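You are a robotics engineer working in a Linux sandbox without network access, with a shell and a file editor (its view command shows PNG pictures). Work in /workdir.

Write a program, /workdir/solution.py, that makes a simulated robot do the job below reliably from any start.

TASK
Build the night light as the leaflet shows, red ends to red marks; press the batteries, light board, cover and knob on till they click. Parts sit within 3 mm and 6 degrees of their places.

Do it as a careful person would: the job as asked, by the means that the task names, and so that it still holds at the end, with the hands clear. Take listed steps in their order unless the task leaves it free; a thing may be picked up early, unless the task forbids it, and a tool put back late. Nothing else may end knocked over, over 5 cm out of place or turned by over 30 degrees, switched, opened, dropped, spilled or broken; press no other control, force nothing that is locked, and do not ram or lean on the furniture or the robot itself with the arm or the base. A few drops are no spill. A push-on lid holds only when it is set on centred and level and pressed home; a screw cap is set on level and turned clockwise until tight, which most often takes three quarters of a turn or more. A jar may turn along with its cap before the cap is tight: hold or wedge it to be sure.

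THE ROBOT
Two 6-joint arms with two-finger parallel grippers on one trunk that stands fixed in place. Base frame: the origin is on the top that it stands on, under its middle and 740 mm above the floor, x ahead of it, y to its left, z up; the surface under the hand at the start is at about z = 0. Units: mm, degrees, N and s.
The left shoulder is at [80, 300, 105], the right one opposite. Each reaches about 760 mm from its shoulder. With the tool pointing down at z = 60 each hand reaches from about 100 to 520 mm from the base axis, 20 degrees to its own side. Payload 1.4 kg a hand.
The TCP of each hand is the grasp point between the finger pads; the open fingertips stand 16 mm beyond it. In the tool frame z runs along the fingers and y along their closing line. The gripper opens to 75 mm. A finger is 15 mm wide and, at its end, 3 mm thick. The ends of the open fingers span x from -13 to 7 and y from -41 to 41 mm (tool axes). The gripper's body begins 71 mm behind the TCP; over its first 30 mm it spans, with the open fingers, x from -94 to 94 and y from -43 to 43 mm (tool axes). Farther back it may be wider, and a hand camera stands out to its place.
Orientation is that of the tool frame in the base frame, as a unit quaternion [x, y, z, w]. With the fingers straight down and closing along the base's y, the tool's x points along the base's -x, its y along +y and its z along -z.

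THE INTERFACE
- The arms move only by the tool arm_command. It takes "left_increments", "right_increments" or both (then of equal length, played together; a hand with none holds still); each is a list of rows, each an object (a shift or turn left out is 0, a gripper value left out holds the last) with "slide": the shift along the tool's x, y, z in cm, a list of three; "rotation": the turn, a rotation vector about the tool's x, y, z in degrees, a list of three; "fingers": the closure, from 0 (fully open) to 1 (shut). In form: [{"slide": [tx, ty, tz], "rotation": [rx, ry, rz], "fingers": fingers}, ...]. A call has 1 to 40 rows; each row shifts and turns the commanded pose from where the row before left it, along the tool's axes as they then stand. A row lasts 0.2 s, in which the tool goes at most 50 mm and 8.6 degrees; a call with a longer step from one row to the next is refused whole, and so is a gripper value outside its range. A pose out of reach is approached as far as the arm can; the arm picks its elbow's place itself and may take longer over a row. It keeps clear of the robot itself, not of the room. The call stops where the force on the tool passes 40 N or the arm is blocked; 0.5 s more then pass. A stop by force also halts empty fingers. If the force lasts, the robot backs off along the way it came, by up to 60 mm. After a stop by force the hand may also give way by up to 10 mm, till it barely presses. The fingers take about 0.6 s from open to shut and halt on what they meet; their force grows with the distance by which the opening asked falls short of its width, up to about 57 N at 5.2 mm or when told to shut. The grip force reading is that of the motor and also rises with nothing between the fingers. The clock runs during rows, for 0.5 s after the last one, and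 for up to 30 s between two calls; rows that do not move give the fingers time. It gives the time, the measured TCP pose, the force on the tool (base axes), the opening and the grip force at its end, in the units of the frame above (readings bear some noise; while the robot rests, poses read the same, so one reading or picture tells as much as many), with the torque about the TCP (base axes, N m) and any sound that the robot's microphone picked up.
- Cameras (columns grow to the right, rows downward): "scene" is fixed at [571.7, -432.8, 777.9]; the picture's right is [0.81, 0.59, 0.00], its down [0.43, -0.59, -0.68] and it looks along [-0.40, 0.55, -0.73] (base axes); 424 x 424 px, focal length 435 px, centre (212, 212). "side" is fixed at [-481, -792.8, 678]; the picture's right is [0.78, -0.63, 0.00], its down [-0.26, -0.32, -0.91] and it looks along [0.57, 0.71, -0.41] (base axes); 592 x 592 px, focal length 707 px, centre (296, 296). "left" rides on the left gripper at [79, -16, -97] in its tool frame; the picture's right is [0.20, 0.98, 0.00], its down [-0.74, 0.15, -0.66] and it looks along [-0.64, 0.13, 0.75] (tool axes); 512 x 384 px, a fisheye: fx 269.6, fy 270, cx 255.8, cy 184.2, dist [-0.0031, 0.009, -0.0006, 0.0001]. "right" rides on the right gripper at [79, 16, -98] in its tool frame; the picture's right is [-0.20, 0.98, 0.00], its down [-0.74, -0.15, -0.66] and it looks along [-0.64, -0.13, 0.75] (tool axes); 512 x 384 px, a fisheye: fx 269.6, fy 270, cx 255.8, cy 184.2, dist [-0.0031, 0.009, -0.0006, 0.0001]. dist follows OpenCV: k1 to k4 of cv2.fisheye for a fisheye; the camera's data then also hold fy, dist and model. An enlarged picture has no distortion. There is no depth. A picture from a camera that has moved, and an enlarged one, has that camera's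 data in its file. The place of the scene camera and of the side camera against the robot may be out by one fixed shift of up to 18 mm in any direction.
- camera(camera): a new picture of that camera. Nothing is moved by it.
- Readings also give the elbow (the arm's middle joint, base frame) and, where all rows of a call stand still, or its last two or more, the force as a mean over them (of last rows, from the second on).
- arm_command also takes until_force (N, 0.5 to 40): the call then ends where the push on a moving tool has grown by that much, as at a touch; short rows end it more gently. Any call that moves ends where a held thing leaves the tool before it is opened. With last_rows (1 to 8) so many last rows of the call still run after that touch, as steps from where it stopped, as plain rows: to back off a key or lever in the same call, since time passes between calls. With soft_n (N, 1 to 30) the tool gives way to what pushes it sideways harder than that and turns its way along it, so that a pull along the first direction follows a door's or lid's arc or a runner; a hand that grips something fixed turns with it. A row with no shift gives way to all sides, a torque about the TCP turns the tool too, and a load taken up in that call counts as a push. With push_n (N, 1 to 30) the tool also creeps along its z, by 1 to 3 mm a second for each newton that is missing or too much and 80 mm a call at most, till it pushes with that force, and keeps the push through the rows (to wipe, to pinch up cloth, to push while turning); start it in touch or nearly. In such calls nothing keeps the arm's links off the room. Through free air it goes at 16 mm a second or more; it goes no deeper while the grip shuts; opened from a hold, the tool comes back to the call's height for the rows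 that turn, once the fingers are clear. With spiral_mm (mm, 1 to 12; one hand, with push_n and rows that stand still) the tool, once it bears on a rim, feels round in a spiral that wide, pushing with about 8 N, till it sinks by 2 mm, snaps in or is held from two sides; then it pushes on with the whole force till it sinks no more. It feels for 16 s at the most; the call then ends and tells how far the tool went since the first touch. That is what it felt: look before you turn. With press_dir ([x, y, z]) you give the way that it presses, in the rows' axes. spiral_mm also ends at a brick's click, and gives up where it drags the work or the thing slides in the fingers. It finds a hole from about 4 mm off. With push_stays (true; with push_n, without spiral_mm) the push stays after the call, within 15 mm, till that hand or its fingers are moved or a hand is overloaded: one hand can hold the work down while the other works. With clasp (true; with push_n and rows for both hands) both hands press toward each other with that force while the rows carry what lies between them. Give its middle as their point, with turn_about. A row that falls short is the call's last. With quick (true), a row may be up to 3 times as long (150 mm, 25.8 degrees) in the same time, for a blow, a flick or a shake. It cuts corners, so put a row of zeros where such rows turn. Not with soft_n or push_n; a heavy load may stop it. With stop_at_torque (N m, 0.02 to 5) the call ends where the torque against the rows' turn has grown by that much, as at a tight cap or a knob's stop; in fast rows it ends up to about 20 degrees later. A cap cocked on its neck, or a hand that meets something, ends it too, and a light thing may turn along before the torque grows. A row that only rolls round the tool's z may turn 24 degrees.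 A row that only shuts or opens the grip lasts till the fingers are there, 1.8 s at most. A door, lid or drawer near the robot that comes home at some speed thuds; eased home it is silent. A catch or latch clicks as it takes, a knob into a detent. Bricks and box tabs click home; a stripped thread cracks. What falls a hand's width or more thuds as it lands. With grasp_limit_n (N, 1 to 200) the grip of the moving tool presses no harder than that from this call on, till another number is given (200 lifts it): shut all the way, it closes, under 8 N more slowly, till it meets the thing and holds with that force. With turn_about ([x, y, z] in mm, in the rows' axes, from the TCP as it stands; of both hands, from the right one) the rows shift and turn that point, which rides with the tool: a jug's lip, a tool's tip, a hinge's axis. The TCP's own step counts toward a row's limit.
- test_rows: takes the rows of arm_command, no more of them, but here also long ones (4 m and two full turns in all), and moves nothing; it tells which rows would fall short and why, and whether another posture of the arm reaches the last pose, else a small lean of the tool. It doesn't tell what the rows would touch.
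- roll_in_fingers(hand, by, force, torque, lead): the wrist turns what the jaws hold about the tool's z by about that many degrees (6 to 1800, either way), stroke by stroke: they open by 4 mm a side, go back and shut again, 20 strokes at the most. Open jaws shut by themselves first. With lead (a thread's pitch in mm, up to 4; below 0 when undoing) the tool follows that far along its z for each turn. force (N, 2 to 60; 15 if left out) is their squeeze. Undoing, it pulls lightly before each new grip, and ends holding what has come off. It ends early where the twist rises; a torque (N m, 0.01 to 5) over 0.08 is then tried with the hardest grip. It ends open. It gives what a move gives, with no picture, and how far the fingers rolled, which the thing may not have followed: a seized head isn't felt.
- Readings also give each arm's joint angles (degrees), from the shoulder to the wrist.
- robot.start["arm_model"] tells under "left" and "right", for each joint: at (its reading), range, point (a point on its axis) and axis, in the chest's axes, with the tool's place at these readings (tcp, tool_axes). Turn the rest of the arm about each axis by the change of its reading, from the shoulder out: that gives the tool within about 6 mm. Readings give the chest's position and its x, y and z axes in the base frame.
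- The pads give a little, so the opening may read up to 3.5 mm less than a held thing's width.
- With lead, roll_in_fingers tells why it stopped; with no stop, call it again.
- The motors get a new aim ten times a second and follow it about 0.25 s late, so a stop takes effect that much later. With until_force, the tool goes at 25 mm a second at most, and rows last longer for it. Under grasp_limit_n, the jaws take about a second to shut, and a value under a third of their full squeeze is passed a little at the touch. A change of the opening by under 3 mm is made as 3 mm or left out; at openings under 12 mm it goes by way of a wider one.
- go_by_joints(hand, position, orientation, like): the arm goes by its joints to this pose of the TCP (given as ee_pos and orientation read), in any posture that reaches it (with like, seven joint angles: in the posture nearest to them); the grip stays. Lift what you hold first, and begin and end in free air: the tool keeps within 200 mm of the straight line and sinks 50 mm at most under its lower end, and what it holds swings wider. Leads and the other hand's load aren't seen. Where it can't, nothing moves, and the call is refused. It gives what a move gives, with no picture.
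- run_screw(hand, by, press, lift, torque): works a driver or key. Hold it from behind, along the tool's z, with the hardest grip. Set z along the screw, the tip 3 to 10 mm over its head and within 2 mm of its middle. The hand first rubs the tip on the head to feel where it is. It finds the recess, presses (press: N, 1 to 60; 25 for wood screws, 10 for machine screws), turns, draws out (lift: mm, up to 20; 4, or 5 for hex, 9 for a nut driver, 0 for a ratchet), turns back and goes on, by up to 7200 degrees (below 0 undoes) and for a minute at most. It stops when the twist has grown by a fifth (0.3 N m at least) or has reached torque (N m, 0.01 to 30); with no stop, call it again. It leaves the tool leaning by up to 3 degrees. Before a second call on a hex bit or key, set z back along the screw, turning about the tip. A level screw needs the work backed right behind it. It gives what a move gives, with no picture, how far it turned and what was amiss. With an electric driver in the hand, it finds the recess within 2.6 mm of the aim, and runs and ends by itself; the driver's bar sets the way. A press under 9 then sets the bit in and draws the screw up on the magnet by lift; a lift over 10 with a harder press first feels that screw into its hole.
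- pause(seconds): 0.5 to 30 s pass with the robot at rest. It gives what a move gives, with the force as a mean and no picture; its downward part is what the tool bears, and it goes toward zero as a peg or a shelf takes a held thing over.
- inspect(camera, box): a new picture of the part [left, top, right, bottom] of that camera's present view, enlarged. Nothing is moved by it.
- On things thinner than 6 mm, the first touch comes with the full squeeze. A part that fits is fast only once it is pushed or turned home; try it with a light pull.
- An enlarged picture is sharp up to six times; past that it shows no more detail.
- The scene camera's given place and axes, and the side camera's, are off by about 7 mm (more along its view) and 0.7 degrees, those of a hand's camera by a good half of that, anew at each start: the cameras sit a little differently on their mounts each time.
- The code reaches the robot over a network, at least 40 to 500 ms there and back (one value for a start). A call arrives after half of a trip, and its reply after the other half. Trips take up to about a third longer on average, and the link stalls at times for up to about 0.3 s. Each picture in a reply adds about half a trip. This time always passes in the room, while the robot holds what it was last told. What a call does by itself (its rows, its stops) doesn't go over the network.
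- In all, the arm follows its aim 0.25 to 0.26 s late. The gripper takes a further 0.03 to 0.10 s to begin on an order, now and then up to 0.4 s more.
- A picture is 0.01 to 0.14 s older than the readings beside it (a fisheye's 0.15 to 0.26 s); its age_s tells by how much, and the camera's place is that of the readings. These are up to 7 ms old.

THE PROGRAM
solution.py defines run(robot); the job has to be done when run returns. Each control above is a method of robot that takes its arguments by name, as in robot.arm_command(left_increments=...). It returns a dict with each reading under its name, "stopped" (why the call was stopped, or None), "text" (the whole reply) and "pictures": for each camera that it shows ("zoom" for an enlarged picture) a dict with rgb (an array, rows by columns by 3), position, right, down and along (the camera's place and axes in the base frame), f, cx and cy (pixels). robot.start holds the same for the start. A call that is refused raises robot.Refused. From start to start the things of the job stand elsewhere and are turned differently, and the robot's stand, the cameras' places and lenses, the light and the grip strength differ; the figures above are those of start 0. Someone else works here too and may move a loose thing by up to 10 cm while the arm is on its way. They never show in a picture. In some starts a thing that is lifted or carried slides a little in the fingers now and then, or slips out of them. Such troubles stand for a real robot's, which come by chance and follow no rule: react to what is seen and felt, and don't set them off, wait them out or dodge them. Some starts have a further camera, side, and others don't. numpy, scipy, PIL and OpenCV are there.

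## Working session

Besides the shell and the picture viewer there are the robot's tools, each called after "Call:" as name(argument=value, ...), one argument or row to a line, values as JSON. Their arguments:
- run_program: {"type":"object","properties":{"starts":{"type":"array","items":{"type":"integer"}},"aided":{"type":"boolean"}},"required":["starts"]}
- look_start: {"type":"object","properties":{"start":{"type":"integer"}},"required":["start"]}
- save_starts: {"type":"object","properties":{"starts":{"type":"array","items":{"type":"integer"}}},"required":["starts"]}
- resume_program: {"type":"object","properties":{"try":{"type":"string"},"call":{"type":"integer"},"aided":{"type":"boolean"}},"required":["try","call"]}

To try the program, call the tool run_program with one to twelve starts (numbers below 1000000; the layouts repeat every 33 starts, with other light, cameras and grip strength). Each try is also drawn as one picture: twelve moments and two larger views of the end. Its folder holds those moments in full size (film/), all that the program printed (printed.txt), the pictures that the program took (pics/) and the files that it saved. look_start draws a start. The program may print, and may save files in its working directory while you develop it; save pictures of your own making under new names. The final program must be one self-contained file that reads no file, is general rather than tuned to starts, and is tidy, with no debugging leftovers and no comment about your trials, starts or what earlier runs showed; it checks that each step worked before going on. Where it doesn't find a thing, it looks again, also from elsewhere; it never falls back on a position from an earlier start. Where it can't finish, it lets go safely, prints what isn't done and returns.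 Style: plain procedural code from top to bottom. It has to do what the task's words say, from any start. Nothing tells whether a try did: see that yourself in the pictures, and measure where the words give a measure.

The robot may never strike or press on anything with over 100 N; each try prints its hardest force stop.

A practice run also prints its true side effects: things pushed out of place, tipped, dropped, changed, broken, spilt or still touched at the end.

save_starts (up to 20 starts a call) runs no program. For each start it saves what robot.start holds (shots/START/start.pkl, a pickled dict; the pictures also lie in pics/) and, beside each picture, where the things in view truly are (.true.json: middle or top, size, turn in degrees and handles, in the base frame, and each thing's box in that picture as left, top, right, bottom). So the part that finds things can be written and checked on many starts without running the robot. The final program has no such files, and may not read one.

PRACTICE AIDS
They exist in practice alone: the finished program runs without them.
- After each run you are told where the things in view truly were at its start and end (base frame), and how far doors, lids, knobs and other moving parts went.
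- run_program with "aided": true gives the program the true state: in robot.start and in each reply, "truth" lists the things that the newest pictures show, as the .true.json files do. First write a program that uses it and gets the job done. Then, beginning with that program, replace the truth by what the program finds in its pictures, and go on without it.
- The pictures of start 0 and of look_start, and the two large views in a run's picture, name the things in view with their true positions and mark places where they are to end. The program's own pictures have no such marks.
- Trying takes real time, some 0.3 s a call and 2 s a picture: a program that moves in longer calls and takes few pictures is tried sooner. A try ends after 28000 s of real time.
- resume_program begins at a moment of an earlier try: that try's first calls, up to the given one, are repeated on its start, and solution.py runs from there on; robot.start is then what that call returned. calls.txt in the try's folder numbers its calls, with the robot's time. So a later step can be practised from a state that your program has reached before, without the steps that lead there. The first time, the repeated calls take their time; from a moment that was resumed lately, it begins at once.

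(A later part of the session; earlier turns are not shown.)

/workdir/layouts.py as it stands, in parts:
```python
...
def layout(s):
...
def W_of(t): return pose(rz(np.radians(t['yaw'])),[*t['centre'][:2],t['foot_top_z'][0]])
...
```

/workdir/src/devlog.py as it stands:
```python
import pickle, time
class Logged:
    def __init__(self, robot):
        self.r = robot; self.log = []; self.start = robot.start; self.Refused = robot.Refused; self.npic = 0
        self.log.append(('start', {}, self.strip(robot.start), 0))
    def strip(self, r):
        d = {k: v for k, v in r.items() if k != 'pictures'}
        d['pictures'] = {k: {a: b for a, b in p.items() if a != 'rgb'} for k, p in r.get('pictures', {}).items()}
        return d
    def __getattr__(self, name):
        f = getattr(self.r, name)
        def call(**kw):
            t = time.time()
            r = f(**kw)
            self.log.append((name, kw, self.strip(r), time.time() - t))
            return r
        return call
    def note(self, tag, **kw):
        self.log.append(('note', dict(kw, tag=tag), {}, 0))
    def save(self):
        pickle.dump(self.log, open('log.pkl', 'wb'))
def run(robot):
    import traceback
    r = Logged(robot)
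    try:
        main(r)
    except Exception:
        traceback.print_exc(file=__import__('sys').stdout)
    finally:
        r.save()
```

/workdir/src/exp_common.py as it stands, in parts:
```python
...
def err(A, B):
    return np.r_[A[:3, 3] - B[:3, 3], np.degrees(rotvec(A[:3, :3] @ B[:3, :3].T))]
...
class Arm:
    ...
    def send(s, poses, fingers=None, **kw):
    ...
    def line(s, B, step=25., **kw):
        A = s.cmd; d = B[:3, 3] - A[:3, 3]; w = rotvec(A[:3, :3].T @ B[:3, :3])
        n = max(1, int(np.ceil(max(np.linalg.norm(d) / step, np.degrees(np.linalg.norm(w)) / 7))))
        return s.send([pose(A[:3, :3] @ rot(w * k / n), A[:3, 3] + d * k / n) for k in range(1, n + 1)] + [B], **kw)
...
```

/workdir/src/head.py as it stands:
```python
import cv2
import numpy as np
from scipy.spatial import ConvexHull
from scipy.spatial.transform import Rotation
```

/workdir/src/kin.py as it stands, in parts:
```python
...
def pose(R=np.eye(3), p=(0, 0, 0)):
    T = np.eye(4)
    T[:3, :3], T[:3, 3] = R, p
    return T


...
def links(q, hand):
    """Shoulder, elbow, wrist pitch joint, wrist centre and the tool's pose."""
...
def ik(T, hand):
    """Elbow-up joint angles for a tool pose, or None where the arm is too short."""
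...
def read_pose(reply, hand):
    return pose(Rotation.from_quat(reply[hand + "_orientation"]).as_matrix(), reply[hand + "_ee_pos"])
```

View /workdir/v/a.png

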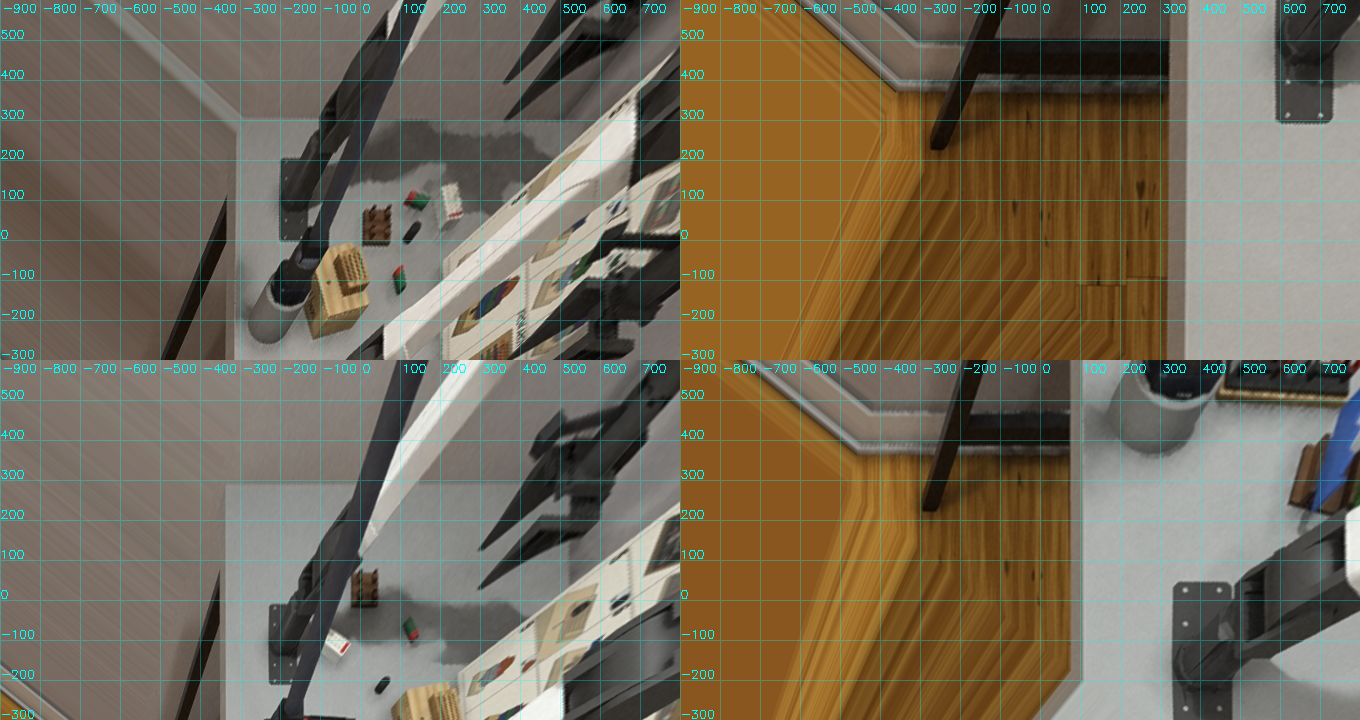

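```bash
cd /workdir
cat > src/exp4.py <<'EOF'
def main(robot):
    rng = np.random.default_rng(1); h = 'left'
    A = Arm(robot, h)
    A.line(pose(A.cmd[:3, :3], A.cmd[:3, 3] + [-40, 0, 20]))
    q0 = ik(A.cmd, h); q = q0.copy()
    seq = [.15] * 10 + [-.15] * 14 + [.3] * 6 + [-.6] * 3 + [1.2, -1.2, 0, .6, -.3, .15, -.08]
    for d in seq:
        q = q + np.radians(d) * np.array([1, 1, -1, -1, 1, 1]); T = links(q, h)[-1]
        r = A.send([T]); print('step', d, 'cmd', np.degrees(q - q0), 'read', np.degrees(ik(read_pose(r, h), h) - q0), r['left_force'], r['time_s'])
    for trial in range(10):
        q = q0 + np.radians(rng.normal(0, 1, 6)); sg = rng.choice([-1, 1], 6)
        amp = [1, -.8, .65, -.5, .4, -.3, .2, -.1, 0] if trial < 5 else [1, 1, -.7, -.7, .5, .5, -.35, -.35, .2, .2, 0]
        r = A.send([links(q + np.radians(a) * sg, h)[-1] for a in amp]); print('dither', np.degrees(ik(read_pose(r, h), h) - q), err(read_pose(r, h), A.cmd))
    for trial in range(8):
        q = q + np.radians(rng.normal(0, 2, 6)); qp = ik(A.cmd, h)
        r = A.send([links(qp + (q - qp) * k / 8, h)[-1] for k in range(1, 9)]); print('slow', np.degrees(q - qp), np.degrees(ik(read_pose(r, h), h) - q))
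        r = robot.pause(seconds=3); print('   later', np.degrees(ik(read_pose(r, h), h) - q))
EOF
cat src/head.py src/kin.py src/exp_common.py src/exp4.py src/devlog.py > solution.py
```

```text
(no output)
```

Call:
run_program(
  starts=[1,10],
  aided=true,
)

```text
start 1: the program ran to its end; ended at 109 s after 67 calls; force stops 0; side effects: none; picture: runs/008_start1/film.png
truly, at the start (base frame, mm): lamp base middle [245.0, 211.0, 27.0], turned -122.0 degrees; wave panel middle [112.0, 23.0, 31.0], turned -110.0 degrees; hill panel middle [156.0, 7.0, 43.0], turned -110.0 degrees; mountain panel middle [199.0, -9.0, 56.0], turned -110.0 degrees; sun panel middle [241.0, -24.0, 70.0], turned -110.0 degrees; battery middle [53.0, 536.0, 7.0], turned 50.0 degrees; battery middle [380.0, 751.0, 7.0], turned 101.0 degrees; light board middle [222.0, 375.0, 8.0], turned 76.0 degrees; slotted cover middle [439.0, 253.0, 22.0], turned 89.0 degrees; dimmer knob middle [306.0, 489.0, 9.0], turned 115.0 degrees; leaflet middle [613.0, 278.0, 133.0], turned -92.0 degrees; battery rest middle [260.0, 630.0, 7.0], turned 0.0 degrees; panel rack middle [177.0, -1.0, 10.0], turned -110.0 degrees
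truly, at the end (base frame, mm): lamp base middle [245.0, 211.0, 27.0], turned -122.0 degrees; wave panel middle [112.0, 23.0, 31.0], turned -110.0 degrees; hill panel middle [156.0, 7.0, 43.0], turned -110.0 degrees; mountain panel middle [199.0, -9.0, 56.0], turned -110.0 degrees; sun panel middle [241.0, -24.0, 70.0], turned -110.0 degrees; battery middle [53.0, 536.0, 7.0], turned 50.0 degrees; battery middle [380.0, 751.0, 7.0], turned 101.0 degrees; light board middle [222.0, 375.0, 8.0], turned 76.0 degrees; slotted cover middle [439.0, 253.0, 22.0], turned 89.0 degrees; dimmer knob middle [306.0, 489.0, 9.0], turned 115.0 degrees; leaflet middle [613.0, 278.0, 133.0], turned -92.0 degrees; battery rest middle [260.0, 630.0, 7.0], turned 0.0 degrees; panel rack middle [177.0, -1.0, 10.0], turned -110.0 degrees
  0.6  0.6 -0.6 -0.6] read [-0.22 -0.05  0.58  0.04 -0.33 -0.22] [2.1, 0.5, 0.8] 30.8
step 0 cmd [-0.6 -0.6  0.6  0.6 -0.6 -0.6] read [-0.23 -0.15  0.63 -0.01 -0.33 -0.24] [1.5, 0.2, 0.6] 31.6
step 0.6 cmd [ 0.  0.  0.  0.  0. -0.] read [ 0.1  -0.03  0.35 -0.1   0.   -0.02] [-1.6, -0.6, -0.8] 32.5
step -0.3 cmd [-0.3 -0.3  0.3  0.3 -0.3 -0.3] read [-0.18 -0.    0.27  0.07 -0.34 -0.3 ] [-1.0, -0.4, -1.0] 33.3
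step 0.15 cmd [-0.15 -0.15  0.15  0.15 -0.15 -0.15] read [-0.06  0.    0.25 -0.02 -0.22 -0.29] [0.3, 0.3, 0.6] 34.2
step -0.08 cmd [-0.23 -0.23  0.23  0.23 -0.23 -0.23] read [-0.18 -0.11  0.32  0.02 -0.22 -0.3 ] [2.3, 0.3, -0.1] 35.0
dither [ 0.11  0.4  -0.36  0.24  0.    0.14] [ 0.62  0.7  -0.45 -0.    0.27 -0.02]
dither [ 0.02  0.01  0.04  0.11 -0.07  0.11] [-0.63  0.37 -0.1   0.06  0.16 -0.09]
dither [ 0.05  0.15  0.19 -0.05 -0.04 -0.13] [-0.46  0.26 -1.44  0.04  0.29  0.17]
dither [ 0.08 -0.08  0.29 -0.22 -0.11  0.12] [-0.25  0.81 -0.84  0.1  -0.01 -0.05]
dither [-0.12 -0.15 -0.    0.18 -0.27 -0.29] [-0.82 -0.    0.87  0.27  0.01  0.18]
dither [-0.18 -0.22  0.27 -0.06 -0.2  -0.17] [-0.92 -0.46  0.04  0.21 -0.01 -0.02]
dither [ 0.08 -0.41  0.52 -0.27 -0.13  0.  ] [-1.14  0.79 -0.09  0.13 -0.16  0.08]
dither [ 0.05 -0.24  0.25 -0.12 -0.16  0.13] [-0.57  0.84  0.16  0.16 -0.11 -0.09]
dither [-0.09 -0.05  0.17 -0.18 -0.04 -0.11] [ 0.06 -0.45 -0.53  0.04 -0.07  0.02]
dither [ 0.22 -0.17  0.19  0.08  0.11  0.02] [-1.16  0.86  0.17 -0.11  0.1   0.21]
slow [ 1.75  0.51 -0.19 -0.52  2.11 -4.5 ] [-0.1  -0.35  0.26  0.07 -0.31  0.3 ]
   later [-0.09 -0.37  0.29  0.06 -0.31  0.32]
slow [-0.28  0.07 -2.85  0.67 -1.3   1.72] [ 0.11 -0.25  0.55 -0.23  0.5  -0.26]
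   later [ 0.11 -0.24  0.52 -0.2   0.5  -0.26]
slow [-0.25  1.34  2.44  0.77 -1.75 -3.03] [ 0.12 -0.53  0.32 -0.33  0.41  0.53]
   later [ 0.12 -0.47  0.29 -0.24  0.42  0.53]
slow [ 3.51 -0.22 -1.38  0.29 -0.38  1.7 ] [-0.28 -0.14  0.42 -0.28  0.29 -0.26]
   later [-0.28 -0.14  0.42 -0.28  0.29 -0.26]
slow [ 0.07  0.03 -1.43  0.94 -2.07  1.33] [-0.31 -0.23  0.21 -0.33  0.07 -0.39]
   later [-0.3  -0.12  0.08 -0.2   0.07 -0.49]
slow [ 3.05 -3.05 -4.93  1.23  5.1  -2.  ] [-0.3  -0.14  0.51 -0.   -0.34  0.13]
   later [-0.14 -0.15  0.48  0.03 -0.22  0.03]
slow [-2.5   1.18 -1.68 -1.01 -0.7   1.06] [-0.09 -0.3   0.2   0.45  0.15 -0.25]
   later [-0.14 -0.28  0.19  0.43  0.14 -0.31]
slow [-0.81  0.56 -0.35 -1.69 -0.64 -1.9 ] [ 0.07 -0.38  0.28 -0.04  0.15  0.31]
   later [ 0.05 -0.28  0.16  0.08  0.15  0.29]

start 10: the program ran to its end; ended at 121 s after 67 calls; force stops 0; side effects: none; picture: runs/008_start10/film.png
truly, at the start (base frame, mm): lamp base middle [297.0, 207.0, 27.0], turned -13.0 degrees; wave panel middle [119.0, -11.0, 31.0], turned -62.0 degrees; hill panel middle [160.0, 10.0, 43.0], turned -62.0 degrees; mountain panel middle [201.0, 32.0, 56.0], turned -62.0 degrees; sun panel middle [240.0, 52.0, 70.0], turned -62.0 degrees; battery middle [82.0, 624.0, 7.0], turned 62.0 degrees; battery middle [222.0, 428.0, 7.0], turned -67.0 degrees; light board middle [350.0, 414.0, 8.0], turned -136.0 degrees; slotted cover middle [453.0, 664.0, 22.0], turned 78.0 degrees; dimmer knob middle [446.0, 296.0, 9.0], turned -8.0 degrees; leaflet middle [615.0, 242.0, 133.0], turned -85.0 degrees; panel rack middle [180.0, 21.0, 10.0], turned -62.0 degrees; battery rest middle [260.0, 630.0, 7.0], turned 0.0 degrees
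truly, at the end (base frame, mm): lamp base middle [297.0, 207.0, 27.0], turned -13.0 degrees; wave panel middle [119.0, -11.0, 31.0], turned -62.0 degrees; hill panel middle [160.0, 10.0, 43.0], turned -62.0 degrees; mountain panel middle [201.0, 32.0, 56.0], turned -62.0 degrees; sun panel middle [240.0, 52.0, 70.0], turned -62.0 degrees; battery middle [82.0, 624.0, 7.0], turned 62.0 degrees; battery middle [222.0, 428.0, 7.0], turned -67.0 degrees; light board middle [350.0, 414.0, 8.0], turned -136.0 degrees; slotted cover middle [453.0, 664.0, 22.0], turned 78.0 degrees; dimmer knob middle [446.0, 296.0, 9.0], turned -8.0 degrees; leaflet middle [615.0, 242.0, 133.0], turned -85.0 degrees; battery rest middle [260.0, 630.0, 7.0], turned 0.0 degrees; panel rack middle [180.0, 21.0, 10.0], turned -62.0 degrees
0.6  0.6 -0.6 -0.6] read [-0.36 -0.41  0.76  0.12 -0.45 -0.25] [2.6, 0.9, 0.5] 37.4
step 0 cmd [-0.6 -0.6  0.6  0.6 -0.6 -0.6] read [-0.3  -0.33  0.7   0.21 -0.33 -0.19] [1.4, 1.1, 0.2] 38.4
step 0.6 cmd [-0.  0.  0.  0.  0.  0.] read [-0.01 -0.36  0.35  0.01 -0.23  0.1 ] [-0.7, -0.8, -1.3] 39.4
step -0.3 cmd [-0.3 -0.3  0.3  0.3 -0.3 -0.3] read [-0.23 -0.43  0.47  0.08 -0.23 -0.  ] [1.7, -0.2, 1.0] 40.5
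step 0.15 cmd [-0.15 -0.15  0.15  0.15 -0.15 -0.15] read [-0.1  -0.39  0.43  0.07 -0.23  0.02] [-0.2, -0.4, 0.5] 41.5
step -0.08 cmd [-0.23 -0.23  0.23  0.23 -0.23 -0.23] read [-0.1  -0.39  0.43  0.07 -0.23  0.02] [-0.5, -0.5, -0.6] 42.5
dither [-0.11 -0.22  0.33 -0.19 -0.11 -0.09] [-0.66 -0.3  -0.25  0.11 -0.08 -0.02]
dither [-0.08  0.05  0.05  0.06 -0.06  0.12] [-0.43 -0.13 -0.39  0.06  0.16 -0.2 ]
dither [ 0.21 -0.16  0.19 -0.08  0.19  0.03] [-0.46  0.56  0.06 -0.19 -0.05  0.18]
dither [ 0.13  0.05 -0.09 -0.09 -0.11  0.17] [ 0.76  1.1  -0.03  0.1  -0.13 -0.05]
dither [-0.03  0.08  0.04  0.01 -0.04 -0.09] [-0.15 -0.1  -0.54  0.05  0.13  0.06]
dither [ 0.07 -0.09  0.18 -0.22  0.25 -0.14] [ 0.17 -0.46 -0.37 -0.25 -0.12  0.22]
dither [-0.04  0.03  0.2  -0.05  0.1   0.22] [-0.56 -0.32 -0.9  -0.1   0.18 -0.26]
dither [ 0.26 -0.11  0.15 -0.27  0.06  0.12] [ 0.54  1.25 -0.24 -0.07 -0.23  0.14]
dither [ 0.14 -0.2   0.13 -0.11 -0.05  0.12] [-0.11  0.95  0.38  0.04 -0.18  0.02]
dither [ 0.05  0.15 -0.15  0.09 -0.01 -0.16] [ 0.28  0.16 -0.15  0.01  0.1   0.21]
slow [ 1.75  0.51 -0.19 -0.52  2.11 -4.5 ] [-0.17 -0.19 -0.02  0.07 -0.2   0.46]
   later [-0.1  -0.1  -0.01 -0.02 -0.2   0.53]
slow [-0.28  0.07 -2.85  0.67 -1.3   1.72] [ 0.09  0.13 -0.09  0.27  0.15 -0.27]
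   later [ 0.06  0.09  0.01  0.09  0.26 -0.3 ]
slow [-0.25  1.34  2.44  0.77 -1.75 -3.03] [ 0.1  -0.33 -0.01 -0.07  0.19  0.28]
   later [ 0.09 -0.26 -0.03 -0.12  0.19  0.27]
slow [ 3.51 -0.22 -1.38  0.29 -0.38  1.7 ] [-0.02  0.32 -0.18  0.21  0.18 -0.23]
   later [-0.04  0.27 -0.15  0.1   0.18 -0.25]
slow [ 0.07  0.03 -1.43  0.94 -2.07  1.33] [-0.11  0.   -0.04  0.15  0.41 -0.31]
   later [-0.05 -0.03 -0.01  0.04  0.41 -0.25]
slow [ 3.05 -3.05 -4.93  1.23  5.1  -2.  ] [-0.16 -0.04  0.59 -0.3  -0.45  0.27]
   later [-0.14 -0.01  0.52 -0.27 -0.45  0.28]
slow [-2.5   1.18 -1.68 -1.01 -0.7   1.06] [ 0.1  -0.33  0.21  0.01  0.04 -0.19]
   later [ 0.1  -0.3   0.15  0.04  0.04 -0.19]
slow [-0.81  0.56 -0.35 -1.69 -0.64 -1.9 ] [ 0.06  0.02 -0.21  0.61  0.38  0.4 ]
   later [ 0.04 -0.02 -0.18  0.52  0.24  0.05]
```

```bash
cd /workdir; cat runs/008_start1/printed.txt; grep -A40 dither runs/008_start10/printed.txt | head -14
```

```text
step 0.15 cmd [ 0.15  0.15 -0.15 -0.15  0.15  0.15] read [-0.2  -0.02  0.39 -0.26  0.01 -0.2 ] [-1.2, 1.0, -0.4] 2.0
step 0.15 cmd [ 0.3  0.3 -0.3 -0.3  0.3  0.3] read [-0.11 -0.12  0.46 -0.45  0.12 -0.23] [-1.2, 0.3, 0.1] 2.9
step 0.15 cmd [ 0.45  0.45 -0.45 -0.45  0.45  0.45] read [-0.03  0.05 -0.2  -0.43  0.11 -0.14] [-0.4, -0.3, -0.9] 3.7
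step 0.15 cmd [ 0.6  0.6 -0.6 -0.6  0.6  0.6] read [ 0.41  0.24 -0.32 -0.72  0.34  0.18] [3.7, 0.0, 1.6] 4.5
step 0.15 cmd [ 0.75  0.75 -0.75 -0.75  0.75  0.75] read [ 0.46  0.33 -0.34 -0.78  0.22  0.23] [1.0, -0.9, 1.2] 5.4
step 0.15 cmd [ 0.9  0.9 -0.9 -0.9  0.9  0.9] read [ 0.44  0.33 -0.34 -0.78  0.22  0.21] [-0.4, -0.1, -0.2] 6.2
step 0.15 cmd [ 1.05  1.05 -1.05 -1.05  1.05  1.05] read [ 0.69  0.51 -0.44 -0.98  0.34  0.46] [-1.9, -0.1, 0.0] 7.1
step 0.15 cmd [ 1.2  1.2 -1.2 -1.2  1.2  1.2] read [ 0.85  1.18 -1.23 -0.98  0.91  0.96] [1.8, -0.3, 1.0] 7.9
step 0.15 cmd [ 1.35  1.35 -1.35 -1.35  1.35  1.35] read [ 1.15  1.24 -1.35 -1.02  1.02  1.26] [-1.1, 0.0, 0.3] 8.7
step 0.15 cmd [ 1.5  1.5 -1.5 -1.5  1.5  1.5] read [ 1.22  1.21 -1.34 -1.1   1.02  1.33] [-0.6, -0.3, 0.6] 9.6
step -0.15 cmd [ 1.35  1.35 -1.35 -1.35  1.35  1.35] read [ 1.2   1.18 -1.24 -1.3   1.03  1.31] [0.2, 0.1, -0.2] 10.5
step -0.15 cmd [ 1.2  1.2 -1.2 -1.2  1.2  1.2] read [ 1.19  1.17 -1.16 -1.13  1.02  1.41] [1.2, -0.6, 1.1] 11.3
step -0.15 cmd [ 1.05  1.05 -1.05 -1.05  1.05  1.05] read [ 1.11  1.17 -1.11 -1.18  1.02  1.45] [0.0, 0.9, 0.3] 12.1
step -0.15 cmd [ 0.9  0.9 -0.9 -0.9  0.9  0.9] read [ 1.01  1.1  -1.09 -1.14  1.02  1.23] [2.0, 0.3, -0.5] 13.0
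step -0.15 cmd [ 0.75  0.75 -0.75 -0.75  0.75  0.75] read [ 0.86  1.17 -1.12 -0.96  0.91  0.63] [1.9, 0.7, 0.5] 13.8
step -0.15 cmd [ 0.6  0.6 -0.6 -0.6  0.6  0.6] read [ 0.7   1.07 -0.87 -0.99  0.91  0.47] [1.5, 0.2, -0.5] 14.7
step -0.15 cmd [ 0.45  0.45 -0.45 -0.45  0.45  0.45] read [ 0.55  0.94 -0.73 -0.78  0.79  0.32] [1.6, -0.1, 0.0] 15.5
step -0.15 cmd [ 0.3  0.3 -0.3 -0.3  0.3  0.3] read [ 0.53  0.71 -0.53 -0.76  0.79  0.3 ] [5.2, 0.6, 1.3] 16.4
step -0.15 cmd [ 0.15  0.15 -0.15 -0.15  0.15  0.15] read [ 0.5   0.46 -0.32 -0.6   0.68  0.38] [1.4, -0.5, 1.0] 17.2
step -0.15 cmd [-0.  0.  0.  0. -0. -0.] read [ 0.13  0.49 -0.34 -0.15  0.23  0.01] [-1.4, 0.4, 0.0] 18.1
step -0.15 cmd [-0.15 -0.15  0.15  0.15 -0.15 -0.15] read [ 0.03  0.27  0.1  -0.38  0.34 -0.08] [1.1, 1.0, -0.4] 18.9
step -0.15 cmd [-0.3 -0.3  0.3  0.3 -0.3 -0.3] read [-0.16 -0.21  0.47  0.08 -0.11 -0.27] [-1.4, -0.4, -1.2] 19.7
step -0.15 cmd [-0.45 -0.45  0.45  0.45 -0.45 -0.45] read [-0.31 -0.21  0.56 -0.01 -0.1  -0.31] [0.6, 0.0, -0.3] 20.6
step -0.15 cmd [-0.6 -0.6  0.6  0.6 -0.6 -0.6] read [-0.28 -0.14  0.47  0.47 -0.21 -0.28] [-0.3, -0.3, 0.0] 21.4
step 0.3 cmd [-0.3 -0.3  0.3  0.3 -0.3 -0.3] read [-0.23 -0.2   0.35  0.31 -0.22 -0.35] [-0.8, 0.3, -0.5] 22.2
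step 0.3 cmd [-0.  0.  0.  0. -0. -0.] read [ 0.09 -0.04  0.07  0.2   0.12 -0.03] [-2.1, -1.0, -1.9] 23.1
step 0.3 cmd [ 0.3  0.3 -0.3 -0.3  0.3  0.3] read [ 0.17  0.23 -0.23 -0.23  0.11  0.06] [1.0, -0.9, 0.0] 23.9
step 0.3 cmd [ 0.6  0.6 -0.6 -0.6  0.6  0.6] read [ 0.22  0.38 -0.45 -0.39  0.11 -0.01] [-2.2, 0.3, -0.9] 24.8
step 0.3 cmd [ 0.9  0.9 -0.9 -0.9  0.9  0.9] read [ 0.79  0.83 -0.97 -0.54  0.68  0.44] [-3.3, -0.4, -2.4] 25.6
step 0.3 cmd [ 1.2  1.2 -1.2 -1.2  1.2  1.2] read [ 1.01  1.38 -1.54 -0.63  0.68  0.78] [-1.6, -0.7, -1.0] 26.4
step -0.6 cmd [ 0.6  0.6 -0.6 -0.6  0.6  0.6] read [ 0.67  1.2  -0.92 -0.5   0.45  0.67] [-3.1, 0.2, -2.5] 27.3
step -0.6 cmd [0. 0. 0. 0. 0. 0.] read [ 0.43  0.54 -0.47 -0.07  0.34  0.43] [1.5, -0.2, 1.1] 28.1
step -0.6 cmd [-0.6 -0.6  0.6  0.6 -0.6 -0.6] read [-0.29 -0.16  0.27  0.35 -0.45 -0.29] [1.9, 0.8, -0.1] 29.1
step 1.2 cmd [ 0.6  0.6 -0.6 -0.6  0.6  0.6] read [ 0.6   0.44 -0.52 -0.14  0.45  0.49] [-1.8, 0.1, -0.2] 30.0
step -1.2 cmd [-0.6 -0.6  0.6  0.6 -0.6 -0.6] read [-0.22 -0.05  0.58  0.04 -0.33 -0.22] [2.1, 0.5, 0.8] 30.8
step 0 cmd [-0.6 -0.6  0.6  0.6 -0.6 -0.6] read [-0.23 -0.15  0.63 -0.01 -0.33 -0.24] [1.5, 0.2, 0.6] 31.6
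step 0.6 cmd [ 0.  0.  0.  0.  0. -0.] read [ 0.1  -0.03  0.35 -0.1   0.   -0.02] [-1.6, -0.6, -0.8] 32.5
step -0.3 cmd [-0.3 -0.3  0.3  0.3 -0.3 -0.3] read [-0.18 -0.    0.27  0.07 -0.34 -0.3 ] [-1.0, -0.4, -1.0] 33.3
step 0.15 cmd [-0.15 -0.15  0.15  0.15 -0.15 -0.15] read [-0.06  0.    0.25 -0.02 -0.22 -0.29] [0.3, 0.3, 0.6] 34.2
step -0.08 cmd [-0.23 -0.23  0.23  0.23 -0.23 -0.23] read [-0.18 -0.11  0.32  0.02 -0.22 -0.3 ] [2.3, 0.3, -0.1] 35.0
dither [ 0.11  0.4  -0.36  0.24  0.    0.14] [ 0.62  0.7  -0.45 -0.    0.27 -0.02]
dither [ 0.02  0.01  0.04  0.11 -0.07  0.11] [-0.63  0.37 -0.1   0.06  0.16 -0.09]
dither [ 0.05  0.15  0.19 -0.05 -0.04 -0.13] [-0.46  0.26 -1.44  0.04  0.29  0.17]
dither [ 0.08 -0.08  0.29 -0.22 -0.11  0.12] [-0.25  0.81 -0.84  0.1  -0.01 -0.05]
dither [-0.12 -0.15 -0.    0.18 -0.27 -0.29] [-0.82 -0.    0.87  0.27  0.01  0.18]
dither [-0.18 -0.22  0.27 -0.06 -0.2  -0.17] [-0.92 -0.46  0.04  0.21 -0.01 -0.02]
dither [ 0.08 -0.41  0.52 -0.27 -0.13  0.  ] [-1.14  0.79 -0.09  0.13 -0.16  0.08]
dither [ 0.05 -0.24  0.25 -0.12 -0.16  0.13] [-0.57  0.84  0.16  0.16 -0.11 -0.09]
dither [-0.09 -0.05  0.17 -0.18 -0.04 -0.11] [ 0.06 -0.45 -0.53  0.04 -0.07  0.02]
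dither [ 0.22 -0.17  0.19  0.08  0.11  0.02] [-1.16  0.86  0.17 -0.11  0.1   0.21]
slow [ 1.75  0.51 -0.19 -0.52  2.11 -4.5 ] [-0.1  -0.35  0.26  0.07 -0.31  0.3 ]
   later [-0.09 -0.37  0.29  0.06 -0.31  0.32]
slow [-0.28  0.07 -2.85  0.67 -1.3   1.72] [ 0.11 -0.25  0.55 -0.23  0.5  -0.26]
   later [ 0.11 -0.24  0.52 -0.2   0.5  -0.26]
slow [-0.25  1.34  2.44  0.77 -1.75 -3.03] [ 0.12 -0.53  0.32 -0.33  0.41  0.53]
   later [ 0.12 -0.47  0.29 -0.24  0.42  0.53]
slow [ 3.51 -0.22 -1.38  0.29 -0.38  1.7 ] [-0.28 -0.14  0.42 -0.28  0.29 -0.26]
   later [-0.28 -0.14  0.42 -0.28  0.29 -0.26]
slow [ 0.07  0.03 -1.43  0.94 -2.07  1.33] [-0.31 -0.23  0.21 -0.33  0.07 -0.39]
   later [-0.3  -0.12  0.08 -0.2   0.07 -0.49]
slow [ 3.05 -3.05 -4.93  1.23  5.1  -2.  ] [-0.3  -0.14  0.51 -0.   -0.34  0.13]
   later [-0.14 -0.15  0.48  0.03 -0.22  0.03]
slow [-2.5   1.18 -1.68 -1.01 -0.7   1.06] [-0.09 -0.3   0.2   0.45  0.15 -0.25]
   later [-0.14 -0.28  0.19  0.43  0.14 -0.31]
slow [-0.81  0.56 -0.35 -1.69 -0.64 -1.9 ] [ 0.07 -0.38  0.28 -0.04  0.15  0.31]
   later [ 0.05 -0.28  0.16  0.08  0.15  0.29]
dither [-0.11 -0.22  0.33 -0.19 -0.11 -0.09] [-0.66 -0.3  -0.25  0.11 -0.08 -0.02]
dither [-0.08  0.05  0.05  0.06 -0.06  0.12] [-0.43 -0.13 -0.39  0.06  0.16 -0.2 ]
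dither [ 0.21 -0.16  0.19 -0.08  0.19  0.03] [-0.46  0.56  0.06 -0.19 -0.05  0.18]
dither [ 0.13  0.05 -0.09 -0.09 -0.11  0.17] [ 0.76  1.1  -0.03  0.1  -0.13 -0.05]
dither [-0.03  0.08  0.04  0.01 -0.04 -0.09] [-0.15 -0.1  -0.54  0.05  0.13  0.06]
dither [ 0.07 -0.09  0.18 -0.22  0.25 -0.14] [ 0.17 -0.46 -0.37 -0.25 -0.12  0.22]
dither [-0.04  0.03  0.2  -0.05  0.1   0.22] [-0.56 -0.32 -0.9  -0.1   0.18 -0.26]
dither [ 0.26 -0.11  0.15 -0.27  0.06  0.12] [ 0.54  1.25 -0.24 -0.07 -0.23  0.14]
dither [ 0.14 -0.2   0.13 -0.11 -0.05  0.12] [-0.11  0.95  0.38  0.04 -0.18  0.02]
dither [ 0.05  0.15 -0.15  0.09 -0.01 -0.16] [ 0.28  0.16 -0.15  0.01  0.1   0.21]
slow [ 1.75  0.51 -0.19 -0.52  2.11 -4.5 ] [-0.17 -0.19 -0.02  0.07 -0.2   0.46]
   later [-0.1  -0.1  -0.01 -0.02 -0.2   0.53]
slow [-0.28  0.07 -2.85  0.67 -1.3   1.72] [ 0.09  0.13 -0.09  0.27  0.15 -0.27]
   later [ 0.06  0.09  0.01  0.09  0.26 -0.3 ]
```

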